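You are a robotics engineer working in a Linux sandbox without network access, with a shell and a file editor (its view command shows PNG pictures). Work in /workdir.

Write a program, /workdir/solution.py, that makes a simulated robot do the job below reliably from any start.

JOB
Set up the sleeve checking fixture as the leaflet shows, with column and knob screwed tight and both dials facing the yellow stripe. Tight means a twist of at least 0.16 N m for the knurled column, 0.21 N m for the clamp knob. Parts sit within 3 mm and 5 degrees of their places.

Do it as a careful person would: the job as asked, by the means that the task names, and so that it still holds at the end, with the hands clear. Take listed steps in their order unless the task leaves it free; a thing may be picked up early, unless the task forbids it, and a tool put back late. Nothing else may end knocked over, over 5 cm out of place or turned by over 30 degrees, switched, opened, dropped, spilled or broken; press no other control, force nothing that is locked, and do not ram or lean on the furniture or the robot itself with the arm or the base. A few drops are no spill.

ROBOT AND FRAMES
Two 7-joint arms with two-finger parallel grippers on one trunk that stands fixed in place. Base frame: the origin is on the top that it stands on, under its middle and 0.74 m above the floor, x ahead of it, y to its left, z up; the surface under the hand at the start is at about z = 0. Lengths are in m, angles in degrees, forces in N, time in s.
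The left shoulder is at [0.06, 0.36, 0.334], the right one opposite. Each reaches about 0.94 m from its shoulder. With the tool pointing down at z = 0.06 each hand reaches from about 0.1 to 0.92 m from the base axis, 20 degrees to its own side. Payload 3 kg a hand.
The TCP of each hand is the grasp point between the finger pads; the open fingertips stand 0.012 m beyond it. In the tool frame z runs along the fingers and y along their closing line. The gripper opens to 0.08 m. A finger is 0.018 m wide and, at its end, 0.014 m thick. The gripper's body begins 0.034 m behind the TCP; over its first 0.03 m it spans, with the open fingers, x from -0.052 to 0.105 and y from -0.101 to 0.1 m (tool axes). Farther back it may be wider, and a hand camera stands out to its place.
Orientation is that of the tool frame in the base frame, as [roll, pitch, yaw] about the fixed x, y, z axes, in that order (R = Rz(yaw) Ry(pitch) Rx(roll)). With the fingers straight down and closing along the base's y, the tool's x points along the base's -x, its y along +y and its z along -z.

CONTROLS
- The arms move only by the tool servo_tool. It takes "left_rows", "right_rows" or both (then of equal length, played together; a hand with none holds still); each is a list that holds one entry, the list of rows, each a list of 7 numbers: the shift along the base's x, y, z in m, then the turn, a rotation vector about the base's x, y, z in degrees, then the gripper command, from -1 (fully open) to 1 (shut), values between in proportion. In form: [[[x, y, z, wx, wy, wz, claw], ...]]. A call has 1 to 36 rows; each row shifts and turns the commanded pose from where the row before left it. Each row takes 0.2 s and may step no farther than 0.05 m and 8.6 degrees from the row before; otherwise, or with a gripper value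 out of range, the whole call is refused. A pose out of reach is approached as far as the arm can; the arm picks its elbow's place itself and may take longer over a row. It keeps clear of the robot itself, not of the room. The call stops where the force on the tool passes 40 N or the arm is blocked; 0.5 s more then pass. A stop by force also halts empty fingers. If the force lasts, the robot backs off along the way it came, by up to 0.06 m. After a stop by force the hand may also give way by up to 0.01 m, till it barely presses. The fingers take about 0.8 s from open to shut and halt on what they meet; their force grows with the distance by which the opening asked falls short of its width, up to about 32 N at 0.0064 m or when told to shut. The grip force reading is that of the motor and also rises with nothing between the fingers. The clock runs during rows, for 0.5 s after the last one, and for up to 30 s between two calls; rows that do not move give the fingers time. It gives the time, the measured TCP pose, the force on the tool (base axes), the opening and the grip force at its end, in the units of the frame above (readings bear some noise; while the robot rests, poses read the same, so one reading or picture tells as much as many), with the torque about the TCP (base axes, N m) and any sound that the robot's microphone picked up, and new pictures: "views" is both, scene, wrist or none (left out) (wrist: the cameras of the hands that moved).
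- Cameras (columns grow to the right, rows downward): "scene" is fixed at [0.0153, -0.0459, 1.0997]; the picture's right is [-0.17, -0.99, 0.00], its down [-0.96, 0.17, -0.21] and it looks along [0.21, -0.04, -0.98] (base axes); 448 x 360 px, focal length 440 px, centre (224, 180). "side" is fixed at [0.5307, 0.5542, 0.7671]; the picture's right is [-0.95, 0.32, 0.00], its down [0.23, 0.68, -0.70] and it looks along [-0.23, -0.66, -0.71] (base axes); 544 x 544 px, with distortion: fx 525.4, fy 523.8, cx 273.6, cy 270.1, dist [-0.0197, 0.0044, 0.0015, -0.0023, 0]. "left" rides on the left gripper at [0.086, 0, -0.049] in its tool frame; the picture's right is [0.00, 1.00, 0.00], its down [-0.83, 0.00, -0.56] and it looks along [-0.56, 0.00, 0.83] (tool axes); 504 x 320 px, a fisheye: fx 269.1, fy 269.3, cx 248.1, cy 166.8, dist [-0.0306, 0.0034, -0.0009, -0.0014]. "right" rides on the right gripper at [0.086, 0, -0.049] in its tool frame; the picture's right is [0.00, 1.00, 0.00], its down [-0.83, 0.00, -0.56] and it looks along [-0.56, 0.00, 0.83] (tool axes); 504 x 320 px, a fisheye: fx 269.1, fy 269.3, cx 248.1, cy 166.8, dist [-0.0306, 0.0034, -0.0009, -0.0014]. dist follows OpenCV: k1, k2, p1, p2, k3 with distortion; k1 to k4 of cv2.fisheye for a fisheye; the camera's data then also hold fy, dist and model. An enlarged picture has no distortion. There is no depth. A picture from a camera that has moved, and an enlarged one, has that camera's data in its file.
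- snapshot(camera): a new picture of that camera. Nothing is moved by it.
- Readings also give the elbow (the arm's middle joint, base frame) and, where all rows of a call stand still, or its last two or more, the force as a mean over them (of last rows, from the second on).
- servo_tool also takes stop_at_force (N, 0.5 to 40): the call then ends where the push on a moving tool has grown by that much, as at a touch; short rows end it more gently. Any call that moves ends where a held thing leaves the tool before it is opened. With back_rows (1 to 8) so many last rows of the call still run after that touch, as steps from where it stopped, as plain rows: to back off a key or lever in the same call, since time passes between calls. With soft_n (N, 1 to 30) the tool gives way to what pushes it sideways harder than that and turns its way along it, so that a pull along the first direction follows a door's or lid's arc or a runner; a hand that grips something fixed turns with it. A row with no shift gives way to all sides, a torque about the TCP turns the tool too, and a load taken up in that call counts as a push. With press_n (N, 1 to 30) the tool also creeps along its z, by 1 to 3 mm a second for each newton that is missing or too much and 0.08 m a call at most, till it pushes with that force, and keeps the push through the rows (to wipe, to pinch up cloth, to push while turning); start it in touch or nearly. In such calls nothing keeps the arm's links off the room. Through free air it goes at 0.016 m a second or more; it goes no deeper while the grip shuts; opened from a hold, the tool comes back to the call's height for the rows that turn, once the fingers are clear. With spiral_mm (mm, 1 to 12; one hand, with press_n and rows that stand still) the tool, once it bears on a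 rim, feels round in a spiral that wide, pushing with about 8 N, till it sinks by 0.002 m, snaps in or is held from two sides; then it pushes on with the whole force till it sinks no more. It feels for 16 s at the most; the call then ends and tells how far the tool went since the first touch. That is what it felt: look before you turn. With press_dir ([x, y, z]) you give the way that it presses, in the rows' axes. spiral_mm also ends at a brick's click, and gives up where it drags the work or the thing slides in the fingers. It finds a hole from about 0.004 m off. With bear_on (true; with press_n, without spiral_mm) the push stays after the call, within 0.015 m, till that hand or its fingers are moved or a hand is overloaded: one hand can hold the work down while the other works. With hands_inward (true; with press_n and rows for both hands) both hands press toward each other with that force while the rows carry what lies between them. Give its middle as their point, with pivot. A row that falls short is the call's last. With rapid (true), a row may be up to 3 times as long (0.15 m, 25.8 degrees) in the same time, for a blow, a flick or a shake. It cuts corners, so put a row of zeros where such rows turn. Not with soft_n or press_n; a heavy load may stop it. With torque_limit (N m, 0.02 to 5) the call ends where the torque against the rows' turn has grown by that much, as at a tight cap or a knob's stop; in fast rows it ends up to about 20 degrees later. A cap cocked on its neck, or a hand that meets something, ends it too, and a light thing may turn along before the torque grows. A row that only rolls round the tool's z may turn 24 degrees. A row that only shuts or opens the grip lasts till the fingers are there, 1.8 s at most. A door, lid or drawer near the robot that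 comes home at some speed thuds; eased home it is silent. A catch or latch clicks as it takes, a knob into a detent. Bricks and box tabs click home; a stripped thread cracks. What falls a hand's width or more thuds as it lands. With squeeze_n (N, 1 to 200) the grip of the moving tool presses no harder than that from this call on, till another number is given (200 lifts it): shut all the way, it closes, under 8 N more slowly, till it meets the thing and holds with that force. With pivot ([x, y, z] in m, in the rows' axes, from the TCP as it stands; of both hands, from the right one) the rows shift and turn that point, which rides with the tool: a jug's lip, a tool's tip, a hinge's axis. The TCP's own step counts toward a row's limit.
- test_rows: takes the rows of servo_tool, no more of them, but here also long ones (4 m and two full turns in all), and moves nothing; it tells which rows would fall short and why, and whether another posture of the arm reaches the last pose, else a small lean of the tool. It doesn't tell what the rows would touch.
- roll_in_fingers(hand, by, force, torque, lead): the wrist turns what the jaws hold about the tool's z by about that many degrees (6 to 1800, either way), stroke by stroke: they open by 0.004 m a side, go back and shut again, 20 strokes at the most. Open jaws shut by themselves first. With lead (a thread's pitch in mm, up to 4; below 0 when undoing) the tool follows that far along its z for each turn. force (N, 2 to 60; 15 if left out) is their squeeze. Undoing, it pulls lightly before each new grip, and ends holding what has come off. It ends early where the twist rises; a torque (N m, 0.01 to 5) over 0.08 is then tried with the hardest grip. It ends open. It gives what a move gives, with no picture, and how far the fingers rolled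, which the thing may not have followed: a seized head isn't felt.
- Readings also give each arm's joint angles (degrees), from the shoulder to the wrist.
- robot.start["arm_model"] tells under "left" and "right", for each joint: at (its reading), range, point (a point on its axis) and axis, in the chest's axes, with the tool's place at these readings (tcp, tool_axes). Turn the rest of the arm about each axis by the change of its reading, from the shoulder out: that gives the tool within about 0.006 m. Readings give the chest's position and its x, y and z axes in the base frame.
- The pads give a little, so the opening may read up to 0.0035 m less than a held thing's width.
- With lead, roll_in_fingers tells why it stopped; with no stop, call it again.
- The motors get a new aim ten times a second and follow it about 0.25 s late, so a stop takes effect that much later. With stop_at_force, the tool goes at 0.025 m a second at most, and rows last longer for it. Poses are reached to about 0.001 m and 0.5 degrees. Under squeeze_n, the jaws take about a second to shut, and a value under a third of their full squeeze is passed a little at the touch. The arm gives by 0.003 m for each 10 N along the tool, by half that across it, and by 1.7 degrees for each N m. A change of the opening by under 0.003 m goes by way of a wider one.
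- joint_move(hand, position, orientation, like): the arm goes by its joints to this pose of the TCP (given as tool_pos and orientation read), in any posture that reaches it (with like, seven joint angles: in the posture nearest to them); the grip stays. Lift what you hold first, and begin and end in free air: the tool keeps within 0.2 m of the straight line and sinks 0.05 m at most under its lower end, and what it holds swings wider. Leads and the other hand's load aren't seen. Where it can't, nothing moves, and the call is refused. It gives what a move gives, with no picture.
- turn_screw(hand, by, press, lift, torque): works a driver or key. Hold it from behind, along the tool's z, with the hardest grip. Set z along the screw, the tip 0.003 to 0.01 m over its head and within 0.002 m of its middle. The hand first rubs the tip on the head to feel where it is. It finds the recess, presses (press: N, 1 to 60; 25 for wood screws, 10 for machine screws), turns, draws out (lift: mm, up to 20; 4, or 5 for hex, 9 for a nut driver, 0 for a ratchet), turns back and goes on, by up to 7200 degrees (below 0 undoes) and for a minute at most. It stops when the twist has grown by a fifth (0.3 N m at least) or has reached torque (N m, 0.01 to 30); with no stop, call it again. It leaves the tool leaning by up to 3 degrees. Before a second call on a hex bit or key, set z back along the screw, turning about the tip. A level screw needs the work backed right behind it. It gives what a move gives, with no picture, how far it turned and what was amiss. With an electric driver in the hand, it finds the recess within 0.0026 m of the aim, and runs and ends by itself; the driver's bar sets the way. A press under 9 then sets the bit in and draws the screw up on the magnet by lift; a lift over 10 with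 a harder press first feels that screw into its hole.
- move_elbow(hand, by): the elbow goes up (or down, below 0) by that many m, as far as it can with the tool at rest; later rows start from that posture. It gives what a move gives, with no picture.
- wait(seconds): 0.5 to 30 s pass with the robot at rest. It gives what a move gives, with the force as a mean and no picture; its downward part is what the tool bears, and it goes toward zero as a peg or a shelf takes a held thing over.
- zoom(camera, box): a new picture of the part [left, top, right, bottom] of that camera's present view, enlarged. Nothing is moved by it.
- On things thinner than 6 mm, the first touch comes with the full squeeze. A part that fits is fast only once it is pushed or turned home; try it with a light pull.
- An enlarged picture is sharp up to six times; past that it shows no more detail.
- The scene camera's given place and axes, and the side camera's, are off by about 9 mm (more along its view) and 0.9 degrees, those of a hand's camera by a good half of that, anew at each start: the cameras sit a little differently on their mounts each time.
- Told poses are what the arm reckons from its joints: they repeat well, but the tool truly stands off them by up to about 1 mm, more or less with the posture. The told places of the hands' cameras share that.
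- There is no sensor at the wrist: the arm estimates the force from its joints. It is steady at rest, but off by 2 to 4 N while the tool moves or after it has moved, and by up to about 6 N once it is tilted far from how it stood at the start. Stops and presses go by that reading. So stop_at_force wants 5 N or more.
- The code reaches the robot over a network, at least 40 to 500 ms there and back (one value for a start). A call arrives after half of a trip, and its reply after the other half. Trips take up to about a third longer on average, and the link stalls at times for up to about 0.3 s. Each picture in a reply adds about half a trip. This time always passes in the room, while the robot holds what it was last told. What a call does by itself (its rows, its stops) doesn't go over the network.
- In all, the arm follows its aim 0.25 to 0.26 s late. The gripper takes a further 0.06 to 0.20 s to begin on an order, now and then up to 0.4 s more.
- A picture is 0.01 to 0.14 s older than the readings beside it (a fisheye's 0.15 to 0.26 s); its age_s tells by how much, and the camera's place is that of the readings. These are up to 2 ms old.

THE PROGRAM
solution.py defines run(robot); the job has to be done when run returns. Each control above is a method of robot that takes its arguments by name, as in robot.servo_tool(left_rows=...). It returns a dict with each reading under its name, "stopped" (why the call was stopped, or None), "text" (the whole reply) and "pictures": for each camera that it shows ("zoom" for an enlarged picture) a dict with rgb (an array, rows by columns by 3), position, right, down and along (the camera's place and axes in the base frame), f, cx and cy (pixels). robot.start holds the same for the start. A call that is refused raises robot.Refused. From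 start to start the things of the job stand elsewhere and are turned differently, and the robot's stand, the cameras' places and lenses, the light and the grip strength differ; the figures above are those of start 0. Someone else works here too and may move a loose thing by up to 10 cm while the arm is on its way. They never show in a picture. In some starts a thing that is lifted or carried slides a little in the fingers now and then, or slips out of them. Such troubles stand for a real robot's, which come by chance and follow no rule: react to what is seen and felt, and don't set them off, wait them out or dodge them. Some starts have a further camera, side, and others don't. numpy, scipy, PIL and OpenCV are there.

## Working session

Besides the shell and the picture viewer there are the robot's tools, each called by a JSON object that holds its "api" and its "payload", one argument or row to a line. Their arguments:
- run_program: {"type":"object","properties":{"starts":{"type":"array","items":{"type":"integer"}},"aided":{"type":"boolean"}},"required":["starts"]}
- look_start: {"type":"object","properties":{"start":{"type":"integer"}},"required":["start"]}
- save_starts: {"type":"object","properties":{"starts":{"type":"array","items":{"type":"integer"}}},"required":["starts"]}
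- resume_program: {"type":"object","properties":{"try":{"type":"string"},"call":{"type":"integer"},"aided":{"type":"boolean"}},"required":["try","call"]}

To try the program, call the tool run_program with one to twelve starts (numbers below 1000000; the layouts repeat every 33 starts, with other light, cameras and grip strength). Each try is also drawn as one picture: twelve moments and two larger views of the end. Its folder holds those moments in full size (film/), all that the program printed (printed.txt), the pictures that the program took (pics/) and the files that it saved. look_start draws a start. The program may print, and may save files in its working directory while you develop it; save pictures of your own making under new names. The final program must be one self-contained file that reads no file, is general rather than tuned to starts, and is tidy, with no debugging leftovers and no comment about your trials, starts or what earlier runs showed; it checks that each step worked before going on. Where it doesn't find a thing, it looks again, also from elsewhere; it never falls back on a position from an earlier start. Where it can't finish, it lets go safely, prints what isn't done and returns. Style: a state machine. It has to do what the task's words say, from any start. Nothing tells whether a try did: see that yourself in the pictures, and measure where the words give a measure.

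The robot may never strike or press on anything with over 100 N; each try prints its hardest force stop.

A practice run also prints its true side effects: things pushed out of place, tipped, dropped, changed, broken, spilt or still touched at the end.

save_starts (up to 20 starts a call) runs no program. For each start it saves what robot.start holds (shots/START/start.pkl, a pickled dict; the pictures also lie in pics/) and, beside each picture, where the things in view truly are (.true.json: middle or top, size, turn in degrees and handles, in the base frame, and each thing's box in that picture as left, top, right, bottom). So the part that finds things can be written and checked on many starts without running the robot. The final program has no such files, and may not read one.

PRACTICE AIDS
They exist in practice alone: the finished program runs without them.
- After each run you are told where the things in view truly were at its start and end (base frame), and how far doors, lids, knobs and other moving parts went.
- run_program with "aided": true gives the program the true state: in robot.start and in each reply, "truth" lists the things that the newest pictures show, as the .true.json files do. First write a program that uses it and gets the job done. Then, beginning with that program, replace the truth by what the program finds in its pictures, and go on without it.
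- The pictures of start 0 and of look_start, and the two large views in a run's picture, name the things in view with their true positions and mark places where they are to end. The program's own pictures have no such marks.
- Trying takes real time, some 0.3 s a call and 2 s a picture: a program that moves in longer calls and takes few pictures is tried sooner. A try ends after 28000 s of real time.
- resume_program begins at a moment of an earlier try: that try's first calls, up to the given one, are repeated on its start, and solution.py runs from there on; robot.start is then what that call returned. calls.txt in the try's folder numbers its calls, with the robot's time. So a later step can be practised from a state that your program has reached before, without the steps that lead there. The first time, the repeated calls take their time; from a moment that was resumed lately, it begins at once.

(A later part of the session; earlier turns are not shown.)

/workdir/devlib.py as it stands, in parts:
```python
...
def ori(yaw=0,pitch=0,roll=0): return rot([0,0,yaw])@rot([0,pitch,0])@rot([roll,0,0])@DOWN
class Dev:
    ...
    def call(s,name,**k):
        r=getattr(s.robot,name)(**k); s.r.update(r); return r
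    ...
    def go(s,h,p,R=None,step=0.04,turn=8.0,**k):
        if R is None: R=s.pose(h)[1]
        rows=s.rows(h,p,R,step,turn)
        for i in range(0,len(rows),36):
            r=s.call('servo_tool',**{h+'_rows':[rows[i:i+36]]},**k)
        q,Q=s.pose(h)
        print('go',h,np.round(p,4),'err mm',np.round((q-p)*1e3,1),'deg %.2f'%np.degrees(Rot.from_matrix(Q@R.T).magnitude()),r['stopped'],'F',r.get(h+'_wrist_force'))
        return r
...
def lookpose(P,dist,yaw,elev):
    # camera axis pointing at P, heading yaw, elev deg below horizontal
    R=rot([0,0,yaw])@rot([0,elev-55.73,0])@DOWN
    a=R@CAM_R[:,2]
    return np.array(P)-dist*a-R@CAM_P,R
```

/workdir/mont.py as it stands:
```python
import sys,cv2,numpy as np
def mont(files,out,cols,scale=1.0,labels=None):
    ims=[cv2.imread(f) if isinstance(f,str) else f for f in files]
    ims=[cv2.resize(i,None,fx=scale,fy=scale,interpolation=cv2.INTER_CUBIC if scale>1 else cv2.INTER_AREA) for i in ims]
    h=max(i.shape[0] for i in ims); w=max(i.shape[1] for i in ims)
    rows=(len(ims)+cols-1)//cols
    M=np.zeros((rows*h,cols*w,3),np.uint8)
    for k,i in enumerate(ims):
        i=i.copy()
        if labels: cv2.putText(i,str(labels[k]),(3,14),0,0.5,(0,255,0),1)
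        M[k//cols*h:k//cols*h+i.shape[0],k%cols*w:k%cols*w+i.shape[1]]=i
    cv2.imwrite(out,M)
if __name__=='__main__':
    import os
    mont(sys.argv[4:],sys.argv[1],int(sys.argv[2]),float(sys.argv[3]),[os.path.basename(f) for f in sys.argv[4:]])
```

View /workdir/tmp/a.png

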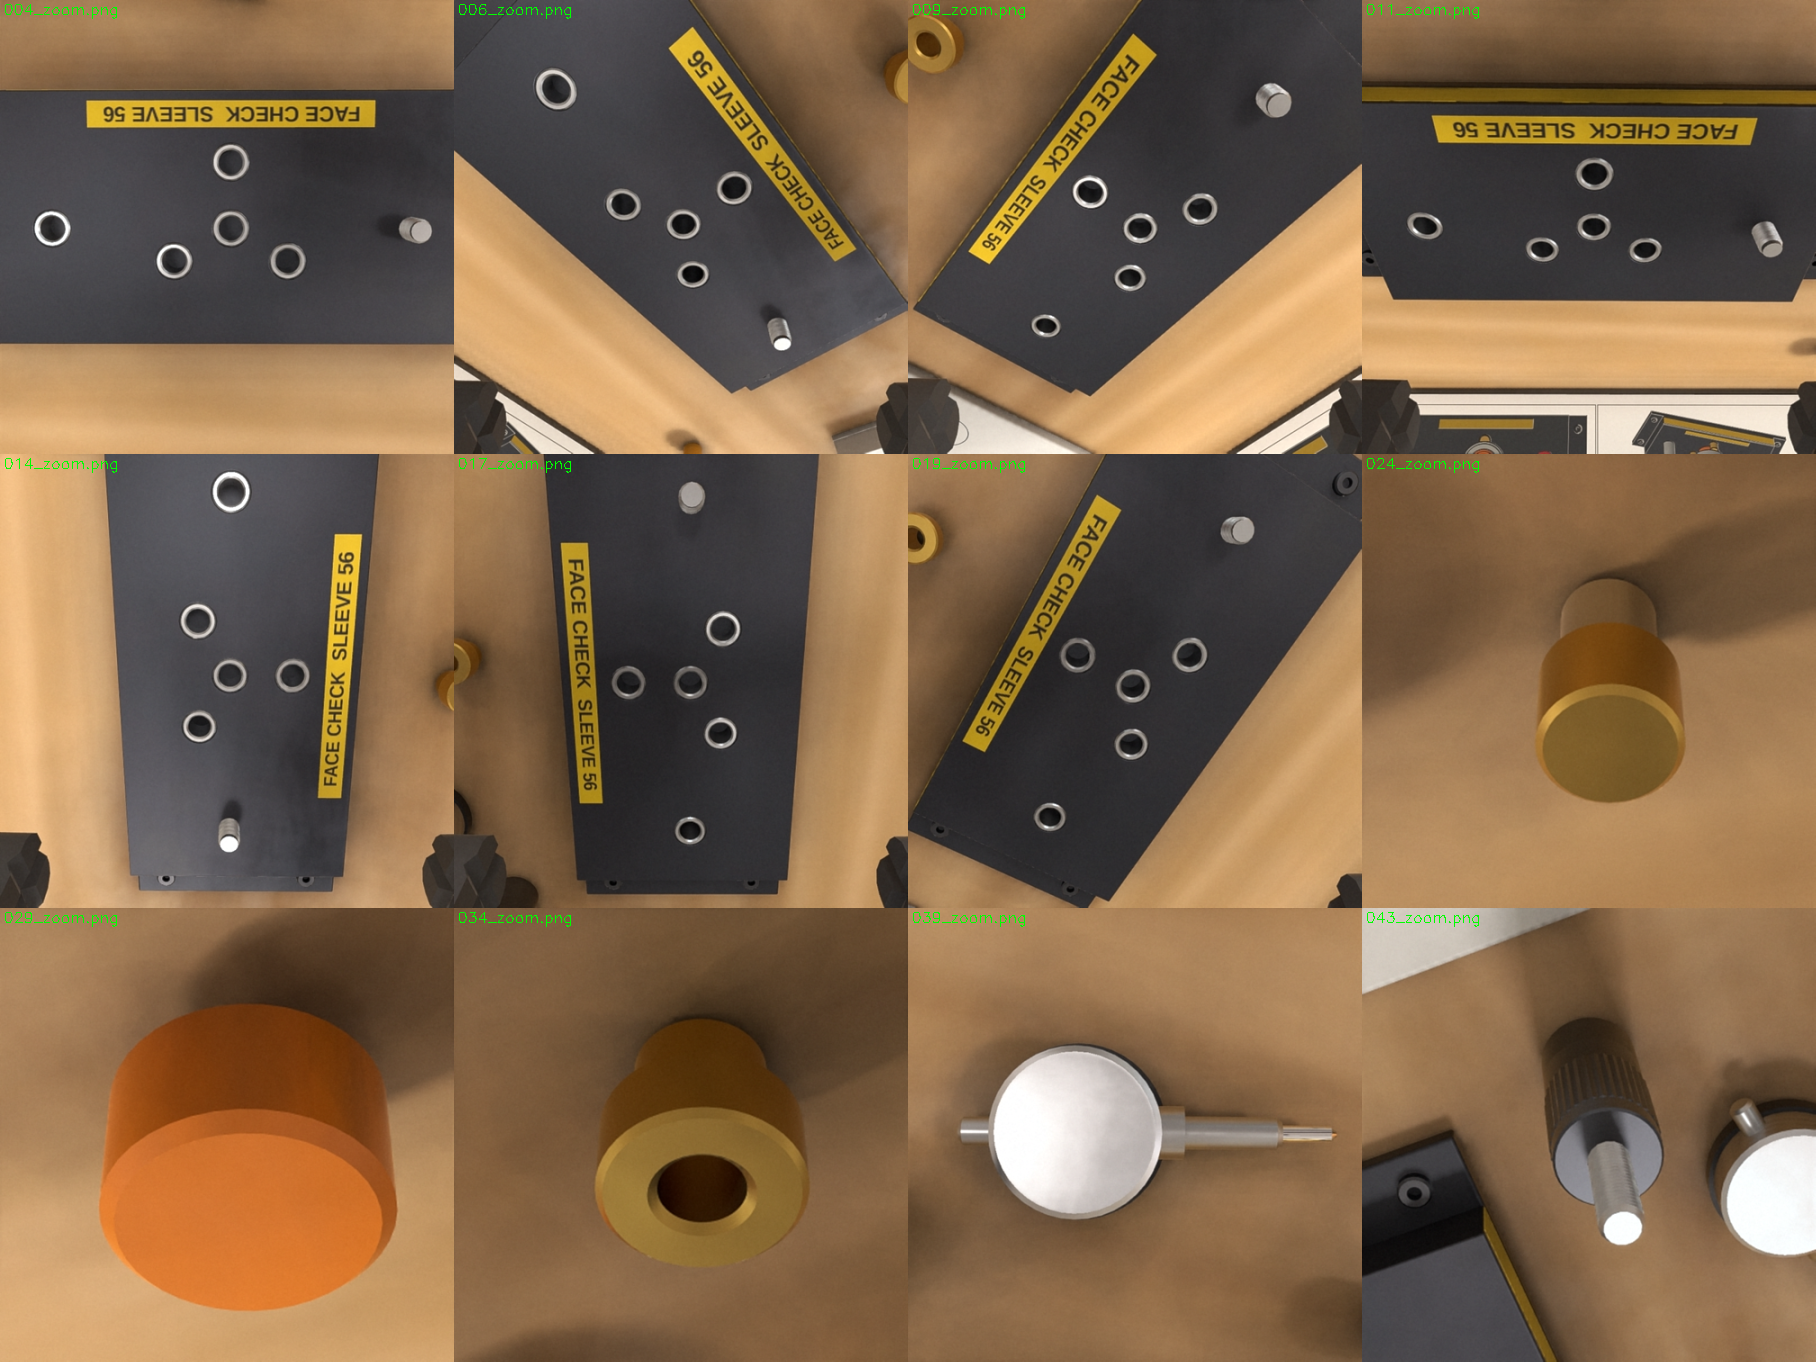

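```bash
cd /workdir; sed -n 10,24p runs/007_start0/calls.txt | cut -c1-400; cat runs/007_start0/printed.txt | head -8; python3 - <<'E'
import pickle,numpy as np
for i in range(33):
    s=pickle.load(open(f'shots/{i}/start.pkl','rb'))
    m=s['arm_model']
    print(i,m['left']['point'][0],m['right']['point'][0],s['chest position'],s['left_tool_pos'],s['right_tool_pos'],s['left_orientation'][2],s['right_orientation'][2],'side' in s['pictures'],s['pictures']['left']['f'],s['pictures']['right']['f'],s['pictures']['left']['rgb'].shape[:2],s['pictures']['left'].get('model'))
E
```

```text
10 17.6 s servo_tool
11 17.8 s zoom
12 23.2 s servo_tool
13 23.3 s zoom
14 25.2 s servo_tool
15 25.4 s zoom
16 26.5 s servo_tool
17 27.3 s servo_tool
18 32.4 s servo_tool
19 32.5 s zoom
20 34.2 s servo_tool
21 36.7 s servo_tool
22 38.9 s servo_tool
23 39.1 s zoom
24 40.6 s servo_tool
go left [0.35 0.36 0.3 ] err mm [0.2 0.1 0.7] deg 0.10 None F [0.3, -0.7, -0.1]
go right [ 0.3683 -0.078   0.1863] err mm [0.1 0.1 0. ] deg 0.35 None F [0.2, 2.9, 1.1]
go right [ 0.3275 -0.0917  0.1399] err mm [-0.5 -0.7  0.5] deg 0.62 None F [-0.2, 3.7, -0.2]
go right [ 0.3275 -0.0643  0.1399] err mm [0.1 0.3 0.3] deg 0.45 None F [0.4, 2.0, 0.3]
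go right [ 0.3009 -0.078   0.135 ] err mm [ 0.4  0.7 -0. ] deg 0.56 None F [-0.8, 4.5, -1.2]
go right [ 0.339  -0.0648  0.1406] err mm [ 0.2 -0.8  1. ] deg 0.25 None F [-0.8, 2.6, -0.2]
go right [ 0.339  -0.0912  0.1406] err mm [-0.2  0.6  0.8] deg 0.45 None F [-0.2, 2.8, -0.3]
go right [ 0.2892 -0.078   0.2317] err mm [ 32.   -7.5 -59.4] deg 60.18 None F [0.6, 3.5, -2.1]
0 [0.06, 0.36, 0.0] [0.06, -0.36, 0.0] [0.0001, -0.0, 0.334] [0.5762, -0.0561, 0.3251] [0.3597, -0.4172, 0.3083] -179.9 -179.9 True 269.1 269.1 (320, 504) fisheye
1 [0.06, 0.36, 0.0] [0.06, -0.36, 0.0] [0.0, 0.0001, 0.3341] [0.4413, 0.3064, 0.327] [0.5535, -0.08, 0.2669] 180.0 -179.9 True 269.1 269.1 (320, 504) fisheye
2 [0.06, 0.36, 0.0] [0.06, -0.36, 0.0] [0.0, 0.0, 0.3339] [0.4774, -0.0871, 0.3567] [0.3484, -0.3788, 0.295] -179.9 -179.9 True 269.1 269.1 (320, 504) fisheye
3 [0.06, 0.36, 0.0] [0.06, -0.36, 0.0] [0.0001, 0.0001, 0.3342] [0.4792, 0.4706, 0.273] [0.5566, 0.0594, 0.3475] 180.0 180.0 True 269.1 269.1 (320, 504) fisheye
4 [0.06, 0.36, 0.0] [0.06, -0.36, 0.0] [-0.0, 0.0, 0.3339] [0.484, -0.0271, 0.3274] [0.3991, -0.4845, 0.298] -180.0 -179.8 True 269.1 269.1 (320, 504) fisheye
5 [0.06, 0.36, 0.0] [0.06, -0.36, 0.0] [0.0001, -0.0, 0.3341] [0.4739, 0.4971, 0.3246] [0.5551, 0.0454, 0.306] -179.8 180.0 True 269.1 269.1 (320, 504) fisheye
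6 [0.06, 0.36, 0.0] [0.06, -0.36, 0.0] [0.0, 0.0002, 0.3339] [0.5205, 0.3606, 0.3002] [0.6402, -0.11, 0.3459] 179.9 -180.0 True 269.1 269.1 (320, 504) fisheye
7 [0.06, 0.36, 0.0] [0.06, -0.36, 0.0] [0.0002, 0.0002, 0.3339] [0.5811, 0.3688, 0.3082] [0.6068, -0.1712, 0.3467] -180.0 -179.9 True 269.1 269.1 (320, 504) fisheye
8 [0.06, 0.36, 0.0] [0.06, -0.36, 0.0] [0.0001, -0.0002, 0.3339] [0.6043, 0.1738, 0.2688] [0.4455, -0.2947, 0.2514] -179.9 -179.8 True 269.1 269.1 (320, 504) fisheye
9 [0.06, 0.36, 0.0] [0.06, -0.36, 0.0] [0.0, 0.0001, 0.3339] [0.668, 0.1862, 0.3514] [0.5215, -0.3092, 0.3292] -179.9 180.0 True 269.1 269.1 (320, 504) fisheye
10 [0.06, 0.36, 0.0] [0.06, -0.36, 0.0] [0.0001, -0.0001, 0.334] [0.6437, 0.2626, 0.3265] [0.5367, -0.2252, 0.3412] -179.9 -180.0 True 269.1 269.1 (320, 504) fisheye
11 [0.06, 0.36, 0.0] [0.06, -0.36, 0.0] [0.0, 0.0001, 0.3338] [0.5125, 0.1466, 0.3525] [0.4581, -0.2445, 0.3348] 180.0 -179.9 True 269.1 269.1 (320, 504) fisheye
12 [0.06, 0.36, 0.0] [0.06, -0.36, 0.0] [-0.0001, -0.0, 0.334] [0.536, 0.1626, 0.2674] [0.5845, -0.3743, 0.2802] -179.9 180.0 True 269.1 269.1 (320, 504) fisheye
13 [0.06, 0.36, 0.0] [0.06, -0.36, 0.0] [-0.0, 0.0001, 0.3341] [0.5296, 0.1581, 0.3052] [0.4886, -0.1987, 0.2817] -179.9 -179.7 True 269.1 269.1 (320, 504) fisheye
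14 [0.06, 0.36, 0.0] [0.06, -0.36, 0.0] [0.0, 0.0001, 0.3339] [0.535, 0.44, 0.2666] [0.6013, -0.0275, 0.3537] -179.9 -179.9 True 269.1 269.1 (320, 504) fisheye
15 [0.06, 0.36, 0.0] [0.06, -0.36, 0.0] [0.0, -0.0002, 0.3339] [0.5224, 0.275, 0.3219] [0.5382, -0.1559, 0.2611] 180.0 -179.9 True 269.1 269.1 (320, 504) fisheye
16 [0.06, 0.36, 0.0] [0.06, -0.36, 0.0] [-0.0, 0.0, 0.3341] [0.4074, 0.5632, 0.3302] [0.6409, 0.014, 0.3127] -180.0 -179.9 True 269.1 269.1 (320, 504) fisheye
17 [0.06, 0.36, 0.0] [0.06, -0.36, 0.0] [0.0, -0.0001, 0.3341] [0.6031, -0.0149, 0.2658] [0.6945, -0.3602, 0.2655] -180.0 180.0 True 269.1 269.1 (320, 504) fisheye
18 [0.06, 0.36, 0.0] [0.06, -0.36, 0.0] [0.0, -0.0001, 0.3341] [0.5538, 0.084, 0.2521] [0.6085, -0.3435, 0.2805] -179.9 179.9 True 269.1 269.1 (320, 504) fisheye
19 [0.06, 0.36, 0.0] [0.06, -0.36, 0.0] [-0.0002, -0.0, 0.3341] [0.6195, 0.017, 0.2882] [0.477, -0.4093, 0.3085] -179.9 180.0 True 269.1 269.1 (320, 504) fisheye
20 [0.06, 0.36, 0.0] [0.06, -0.36, 0.0] [0.0, 0.0001, 0.3342] [0.4417, 0.5065, 0.357] [0.5581, -0.0422, 0.3321] -180.0 -180.0 True 269.1 269.1 (320, 504) fisheye
21 [0.06, 0.36, 0.0] [0.06, -0.36, 0.0] [0.0001, -0.0, 0.3338] [0.5414, 0.1699, 0.3216] [0.5703, -0.2694, 0.3484] 180.0 -180.0 True 269.1 269.1 (320, 504) fisheye
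22 [0.06, 0.36, 0.0] [0.06, -0.36, 0.0] [-0.0001, -0.0, 0.3341] [0.5148, 0.0946, 0.316] [0.4948, -0.367, 0.2673] -179.7 180.0 True 269.1 269.1 (320, 504) fisheye
23 [0.06, 0.36, 0.0] [0.06, -0.36, 0.0] [0.0003, -0.0, 0.3339] [0.5622, 0.2317, 0.2555] [0.5617, -0.2547, 0.2553] 180.0 179.9 True 269.1 269.1 (320, 504) fisheye
24 [0.06, 0.36, 0.0] [0.06, -0.36, 0.0] [-0.0001, -0.0, 0.3339] [0.5452, 0.2296, 0.3121] [0.5548, -0.2676, 0.3099] -180.0 -180.0 True 269.1 269.1 (320, 504) fisheye
25 [0.06, 0.36, 0.0] [0.06, -0.36, 0.0] [-0.0, 0.0001, 0.334] [0.4532, 0.4833, 0.3586] [0.6527, 0.0189, 0.2749] -179.9 -180.0 True 269.1 269.1 (320, 504) fisheye
26 [0.06, 0.36, 0.0] [0.06, -0.36, 0.0] [0.0001, 0.0002, 0.3339] [0.4847, 0.0179, 0.3126] [0.4391, -0.5086, 0.3189] 180.0 -179.9 True 269.1 269.1 (320, 504) fisheye
27 [0.06, 0.36, 0.0] [0.06, -0.36, 0.0] [-0.0001, -0.0001, 0.3342] [0.4339, 0.4526, 0.3369] [0.5557, -0.0661, 0.2707] -180.0 -179.9 True 269.1 269.1 (320, 504) fisheye
28 [0.06, 0.36, 0.0] [0.06, -0.36, 0.0] [-0.0002, -0.0, 0.3338] [0.6596, 0.2077, 0.2958] [0.5, -0.2928, 0.2812] 180.0 180.0 True 269.1 269.1 (320, 504) fisheye
29 [0.06, 0.36, 0.0] [0.06, -0.36, 0.0] [0.0001, 0.0, 0.334] [0.4981, 0.3137, 0.277] [0.648, -0.1896, 0.3015] 180.0 180.0 True 269.1 269.1 (320, 504) fisheye
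30 [0.06, 0.36, 0.0] [0.06, -0.36, 0.0] [-0.0002, -0.0001, 0.3339] [0.6271, 0.1384, 0.3409] [0.4828, -0.3263, 0.2855] 180.0 -180.0 True 269.1 269.1 (320, 504) fisheye
31 [0.06, 0.36, 0.0] [0.06, -0.36, 0.0] [0.0001, -0.0001, 0.3342] [0.5507, -0.0786, 0.3028] [0.4258, -0.5537, 0.3507] -179.9 -180.0 True 269.1 269.1 (320, 504) fisheye
32 [0.06, 0.36, 0.0] [0.06, -0.36, 0.0] [0.0001, -0.0001, 0.3339] [0.613, 0.1896, 0.2836] [0.5049, -0.2785, 0.348] 180.0 179.9 True 269.1 269.1 (320, 504) fisheye
```

```bash
cd /workdir; mkdir -p src; cat > src/a_head.py <<'E'
"""Sets up the sleeve checking fixture with a two-armed robot."""
import itertools
from dataclasses import dataclass, field

import cv2
import numpy as np
from scipy.spatial.transform import Rotation

MM = 0.001
X, Y, Z = np.eye(3)
HANDS = ("left", "right")


# ---------------------------------------------------------------- poses

def unit(v):
    v = np.asarray(v, float)
    return v / (np.linalg.norm(v, axis=-1, keepdims=True) + 1e-12)


def turn(axis, degrees):
    return Rotation.from_rotvec(unit(axis) * np.radians(degrees)).as_matrix()


def pose(position=(0, 0, 0), rotation=None):
    T = np.eye(4)
    T[:3, 3] = position
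    if rotation is not None:
        T[:3, :3] = rotation
    return T


def inverse(T):
    return pose(-T[:3, :3].T @ T[:3, 3], T[:3, :3].T)


def apply(T, points):
    return np.asarray(points) @ T[:3, :3].T + T[:3, 3]


def shifted(T, by):
    return pose(T[:3, 3] + by, T[:3, :3])


def axes(z, x):
    """The rotation with this z axis whose x axis is nearest to x."""
    z = unit(z)
    y = unit(np.cross(z, x))
    return np.column_stack([np.cross(y, z), y, z])


def aligning(a, b):
    """The smallest rotation that takes direction a to direction b."""
    return turn(np.cross(a, b) + 1e-12 * Y, angle(a, b))


def angle(a, b):
    return float(np.degrees(np.arccos(np.clip(unit(a) @ unit(b), -1, 1))))


def heading(degrees):
    return np.array([np.cos(np.radians(degrees)), np.sin(np.radians(degrees)), 0.0])


def rotation_vector(R):
    return Rotation.from_matrix(R).as_rotvec()


def nudge(step):
    """The pose of a small step: three shifts, then a rotation vector."""
    return pose(step[:3], Rotation.from_rotvec(step[3:]).as_matrix())


def distance(a, b):
    return float(np.linalg.norm(np.asarray(a) - np.asarray(b)))

E
cat > src/c_arm.py <<'E'

# ---------------------------------------------------------------- arm kinematics

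EASY_POSTURE = np.radians([0, -10, 0, 120, 0, 50, -30])
JOINT_MARGIN = np.radians(5)


class Arm:
    """Forward and inverse kinematics, for many postures at once."""

    def __init__(self, model, chest):
        self.at = np.radians(model["at"])
        self.low, self.high = np.radians(model["range"]).T
        self.points = np.array(model["point"]) + chest
        self.axes = unit(model["axis"])
        tool_axes = np.array(model["tool_axes"])
        self.tool = pose(np.array(model["tcp"]) + chest, axes(tool_axes[2], tool_axes[0]))
        self.cross = np.array([np.cross(np.eye(3), a) for a in self.axes])
        self.side = np.sign(self.points[0, 1])

    def chain(self, q):
        """Joint points, joint axes and tool pose of postures q (n by 7)."""
        n = len(q)
        R, p = np.tile(np.eye(3), (n, 1, 1)), np.zeros((n, 3))
        points, directions = np.empty((n, 7, 3)), np.empty((n, 7, 3))
        for j in range(7):
            points[:, j] = R @ self.points[j] + p
            directions[:, j] = R @ self.axes[j]
            a, K = (q[:, j] - self.at[j])[:, None, None], self.cross[j]
            R = R @ (np.eye(3) + np.sin(a) * K + (1 - np.cos(a)) * (K @ K))
            p = points[:, j] - R @ self.points[j]
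        T = np.tile(np.eye(4), (n, 1, 1))
        T[:, :3, :3] = R @ self.tool[:3, :3]
        T[:, :3, 3] = R @ self.tool[:3, 3] + p
        return points, directions, T

    def solve(self, goals, q, rounds=40, ease=0.15):
        """Postures near q that reach the goal poses, and which of them do."""
        q = np.array(q, float)
        low, high = self.low + JOINT_MARGIN, self.high - JOINT_MARGIN
        for k in range(rounds + 1):
            points, directions, T = self.chain(q)
            spin = rotation_vector(goals[:, :3, :3] @ T[:, :3, :3].transpose(0, 2, 1))
            error = np.hstack([goals[:, :3, 3] - T[:, :3, 3], 0.25 * spin])
            if k == rounds:
                return q, np.linalg.norm(error, axis=1) < 1 * MM
            J = np.concatenate([np.cross(directions, T[:, None, :3, 3] - points), 0.25 * directions], axis=2)
            free = np.where((q <= low) | (q >= high), 0.05, 1.0) if k % 4 else np.ones_like(q)
            drift = -free * self.strain_slope(q) * (ease if k < rounds - 6 else 0)
            rest = error - np.einsum("nji,nj->ni", J, drift)
            A = np.einsum("nji,nj,njk->nik", J, free, J) + 2e-4 * np.eye(6)
            step = drift + free * np.einsum("nji,ni->nj", J, np.linalg.solve(A, rest[..., None])[..., 0])
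            step *= np.minimum(1, 0.4 / (np.abs(step).max(axis=1, keepdims=True) + 1e-9))
            q = np.clip(q + step, low, high)

    def strain(self, q):
        """How awkward postures are: elbow off to the side, joints near their ends."""
        near = np.maximum(0, 1 - np.minimum(q - self.low, self.high - q) / 0.5)
        return 0.5 * q[:, 2] ** 2 + 0.25 * q[:, 4] ** 2 + 2 * (near ** 2).sum(axis=1)

    def strain_slope(self, q):
        slope = 8 * (np.maximum(0, 1 - (self.high - q) / 0.5) - np.maximum(0, 1 - (q - self.low) / 0.5))
        return np.clip(slope + q * [0, 0, 1, 0, 0.5, 0, 0], -2, 2)

    def seeds(self, goals):
        """Starting postures for each goal: facing it, the last joint either way round."""
        away = goals[:, :2, 3] - self.points[0, :2]
        q = np.tile(EASY_POSTURE, (len(goals), 1))
        q[:, 0] = np.clip(np.arctan2(away[:, 1], away[:, 0]) * self.axes[0, 2], -2.5, 2.5)
        result = []
        for roll, wrist in ((-2.6, 0), (-0.8, 0), (1.0, 0), (-1.8, 1.3), (0.3, 1.3), (-1.8, -1.3), (0.3, -1.3)):
            q[:, 6], q[:, 4] = roll, wrist
            result.append(q.copy())
        return np.stack(result, axis=1)

    def postures(self, goals):
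        """For each goal pose, several postures and their strain (infinite where it is missed)."""
        seeds = self.seeds(goals)
        n, k = seeds.shape[:2]
        q, reached = self.solve(np.repeat(goals, k, axis=0), seeds.reshape(-1, 7))
        return q.reshape(n, k, 7), np.where(reached, self.strain(q), np.inf).reshape(n, k)

E
cat > exp.py <<'E'
def run(robot):
    d=Dev(robot); t=time.time(); log=[]
    arms={h:Arm(robot.start['arm_model'][h],np.array(robot.start['chest position'])) for h in HANDS}
    def jm(h,T):
        q,s=arms[h].postures(T[None]); k=s[0].argmin()
        if not np.isfinite(s[0,k]): print('no ik',h,T[:3,3]); return False
        try: r=d.call('joint_move',hand=h,position=T[:3,3].tolist(),orientation=Rotation.from_matrix(T[:3,:3]).as_euler('xyz',degrees=True).tolist(),like=np.degrees(q[0,k]).tolist())
        except robot.Refused as e: print('refused',e); return False
        qq=np.radians(r[h+'_joint angles']); F=arms[h].chain(qq[None])[2][0]; p,R=d.pose(h)
        print(h,T[:3,3].round(3),'t',r['time_s'],'q',np.degrees(q[0,k]).round(),'dq',np.degrees(qq-q[0,k]).round(),'err',((p-T[:3,3])*1e3).round(1),'fk',((F[:3,3]-p)*1e3).round(1),r['stopped'])
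        return True
    for h in HANDS:
        p,R=d.pose(h); d.go(h,[p[0]-0.03,p[1],0.38],R)
    for h,s in (('left',1),('right',-1)): jm(h,pose([0.3,s*0.62,0.4],ori(s*45)))
    for h,s in (('right',-1),('left',1)):
        for x,y,yaw,el in [(0.5,0.55,0,80),(0.5,0.33,0,80),(0.48,0.11,0,80),(0.32,0.11,0,89),(0.32,0.33,0,89),(0.32,0.55,0,89),(0.14,0.58,90,80),(0.14,0.14,-90,80),(0.0,0.0,-150,55)]:
            p,R=lookpose([x,s*y,0],0.38,s*yaw,el)
            if jm(h,pose(p,R)): robot.zoom(camera=h,box=[108,26,388,306])
        jm(h,pose([0.3,s*0.62,0.4],ori(s*45)))
    robot.snapshot(camera='scene')
    print(time.time()-t)
E
cat src/a_head.py src/c_arm.py devlib.py exp.py > solution.py
```

```text
(no output)
```

{"api": "run_program", "payload": {
  "starts": [5]
}}

```text
start 5: the program ran to its end; ended at 61 s after 43 calls; force stops 0; side effects: none; picture: runs/008_start5/film.png
truly, at the start (base frame, m): rest button middle [0.179, 0.507, 0.012], turned 66.0 degrees; rest button middle [0.191, 0.401, 0.012], turned -70.0 degrees; rest button middle [0.497, 0.576, 0.012], turned 139.0 degrees; centring spigot middle [0.467, 0.392, 0.017], turned 118.0 degrees; guide pillar middle [0.345, 0.5, 0.05], turned -90.0 degrees; master sleeve middle [0.22, 0.065, 0.015], turned -143.0 degrees; gauge bridge middle [0.269, -0.311, 0.011], turned 111.0 degrees; thick washer middle [0.426, -0.288, 0.01], turned -173.0 degrees; stem bush middle [0.385, 0.287, 0.016], turned 131.0 degrees; dial gauge middle [0.233, -0.132, 0.017], turned -167.0 degrees; stem bush middle [0.392, 0.635, 0.01], turned 52.0 degrees; dial gauge middle [0.152, -0.186, 0.009], turned -84.0 degrees; knurled column middle [0.22, 0.196, 0.045], turned 9.0 degrees; clamp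 knob middle [0.462, 0.099, 0.01], turned 4.0 degrees; fixture leaflet middle [0.613, 0.198, 0.133], turned -90.0 degrees; pin block middle [0.34, 0.45, 0.01], turned -90.0 degrees
truly, at the end (base frame, m): rest button middle [0.179, 0.507, 0.012], turned 66.0 degrees; rest button middle [0.191, 0.401, 0.012], turned -70.0 degrees; rest button middle [0.497, 0.576, 0.012], turned 139.0 degrees; centring spigot middle [0.467, 0.392, 0.017], turned 118.0 degrees; guide pillar middle [0.345, 0.5, 0.05], turned -90.0 degrees; master sleeve middle [0.22, 0.065, 0.015], turned -143.0 degrees; gauge bridge middle [0.269, -0.311, 0.011], turned 111.0 degrees; thick washer middle [0.426, -0.288, 0.01], turned -173.0 degrees; stem bush middle [0.385, 0.287, 0.016], turned 131.0 degrees; dial gauge middle [0.233, -0.132, 0.017], turned -167.0 degrees; stem bush middle [0.392, 0.635, 0.01], turned 52.0 degrees; dial gauge middle [0.152, -0.186, 0.009], turned -84.0 degrees; knurled column middle [0.22, 0.196, 0.045], turned 9.0 degrees; clamp knob middle [0.462, 0.099, 0.01], turned 4.0 degrees; pin block middle [0.34, 0.45, 0.01], turned -90.0 degrees
  1.  0.  0. -0. -0.] err [ 0.  -0.2  0.2] fk [0.1 0.3 0.6] None
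right [ 0.358 -0.33   0.292] t 16.4 q [  4. -19.  -0. 143.   2.  89.   3.] dq [-0. -0.  0.  0.  0. -0.  0.] err [ 0.1 -0.2  0.4] fk [0.  0.4 0.4] None
right [ 0.358 -0.55   0.292] t 18.2 q [-26. -12.   1. 137. -13.  86. -20.] dq [ 1.  0. -1. -0. -0. -0.  0.] err [-0.1 -0.7 -0.6] fk [ 0.5 -0.4  0.5] None
right [ 0.14  -0.572  0.294] t 20.7 q [-79. -42.   4. 160.   8.  86.  11.] dq [ 2.  0. -2. -0. -1. -0.  1.] err [-0.1 -0.   0.2] fk [ 0.2 -0.1 -0. ] None
right [ 0.14  -0.148  0.294] t 26.0 q [ 76. -42.  -1. 160.  -7.  86. -13.] dq [-2.  0.  2.  0.  1. -0. -1.] err [-0.4  0.  -0.4] fk [ 0.1 -0.1 -0.2] None
right [ 0.114 -0.066  0.263] t 28.4 q [ 78. -42.   1. 167.   2.  55. -72.] dq [-0. -0.  0.  0.  0. -0. -0.] err [ 0.3  0.1 -0.5] fk [-0.1  0.2  0.7] None
right [ 0.3  -0.62  0.4 ] t 32.9 q [-48. -37.   0. 144.   0.  74.  -2.] dq [ 2.  0. -1.  0. -1. -0.  1.] err [ 0.1 -0.5 -0.7] fk [ 0.1 -0.   0.1] None
left [0.492 0.55  0.294] t 34.9 q [-20.   3.  -0. 118.  -8.  82. -18.] dq [-2.  0.  2. -0. -0.  0.  0.] err [ 0.1 -0.4  0.1] fk [-0.6  0.4  0.3] None
left [0.492 0.33  0.294] t 36.7 q [  3.  -2.   0. 125.   1.  82.   3.] dq [-13.   0.  13.  -0.   0.   0.  -0.] err [ 0.3 -0.2 -0.1] fk [-0.2 -0.3 -0.2] None
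left [0.472 0.11  0.294] t 38.9 q [ 27.   4.   0. 117.  11.  81.  23.] dq [-5.  0.  5. -0. -0.  0.  0.] err [-0.5 -0.7 -0.1] fk [-0.   0.2  0. ] None
left [0.358 0.11  0.292] t 40.3 q [ 32.  -7.  -1. 132.  17.  85.  26.] dq [-1. -0.  1.  0.  0. -0.  0.] err [-0.2 -0.3 -0.2] fk [0.2 0.  0.3] None
left [0.358 0.33  0.292] t 42.8 q [  4. -19.  -0. 143.   2.  89.   3.] dq [ 0.  0. -0.  0.  0. -0.  0.] err [ 0.1 -0.8  0. ] fk [-0.1  0.4 -0.2] None
left [0.358 0.55  0.292] t 44.7 q [-26. -12.   1. 137. -13.  86. -20.] dq [ 1.  0. -1. -0. -0.  0.  0.] err [ 0.3 -0.6 -0.6] fk [ 0.3 -0.1  0.1] None
left [0.14  0.572 0.294] t 47.4 q [-79. -42.   4. 160.   8.  86.  11.] dq [ 1.  0. -1.  0. -0.  0.  1.] err [ 0.  -0.7 -0.2] fk [ 0.2 -0.3 -0. ] None
left [0.14  0.148 0.294] t 53.4 q [ 76. -42.  -1. 160.  -7.  86. -13.] dq [-2.  0.  2.  0.  1. -0. -1.] err [ 0.4  0.2 -0.2] fk [-0.   0.1  0. ] None
left [0.114 0.066 0.263] t 55.8 q [ 78. -42.   1. 167.   2.  55. -72.] dq [-0. -0.  0.  0.  0. -0. -0.] err [0.1 0.  0. ] fk [-0.2 -0.5  0.8] None
left [0.3  0.62 0.4 ] t 60.3 q [-48. -37.   0. 144.   0.  74.  -2.] dq [ 1.  0. -1. -0. -1. -0.  1.] err [ 0.6  0.1 -0.3] fk [-0.1 -0.3 -0.4] None
29.232365369796753
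```

```bash
cd /workdir; R=$(ls -d runs/*|tail -1); python3 mont.py tmp/a.png 5 0.75 $(ls $R/pics/*zoom.png) $(ls $R/pics/*scene.png|tail -1); cat $(ls $R/pics/*zoom.json|head -1)
```

```text
{"position": [0.4336, -0.5487, 0.3748], "right": [0.001, 1.0, -0.0024], "down": [0.985, -0.0005, 0.1725], "along": [0.1725, -0.0025, -0.985], "f": 383.7, "cx": 252.0, "cy": 253.6, "age_s": 0.206}
```

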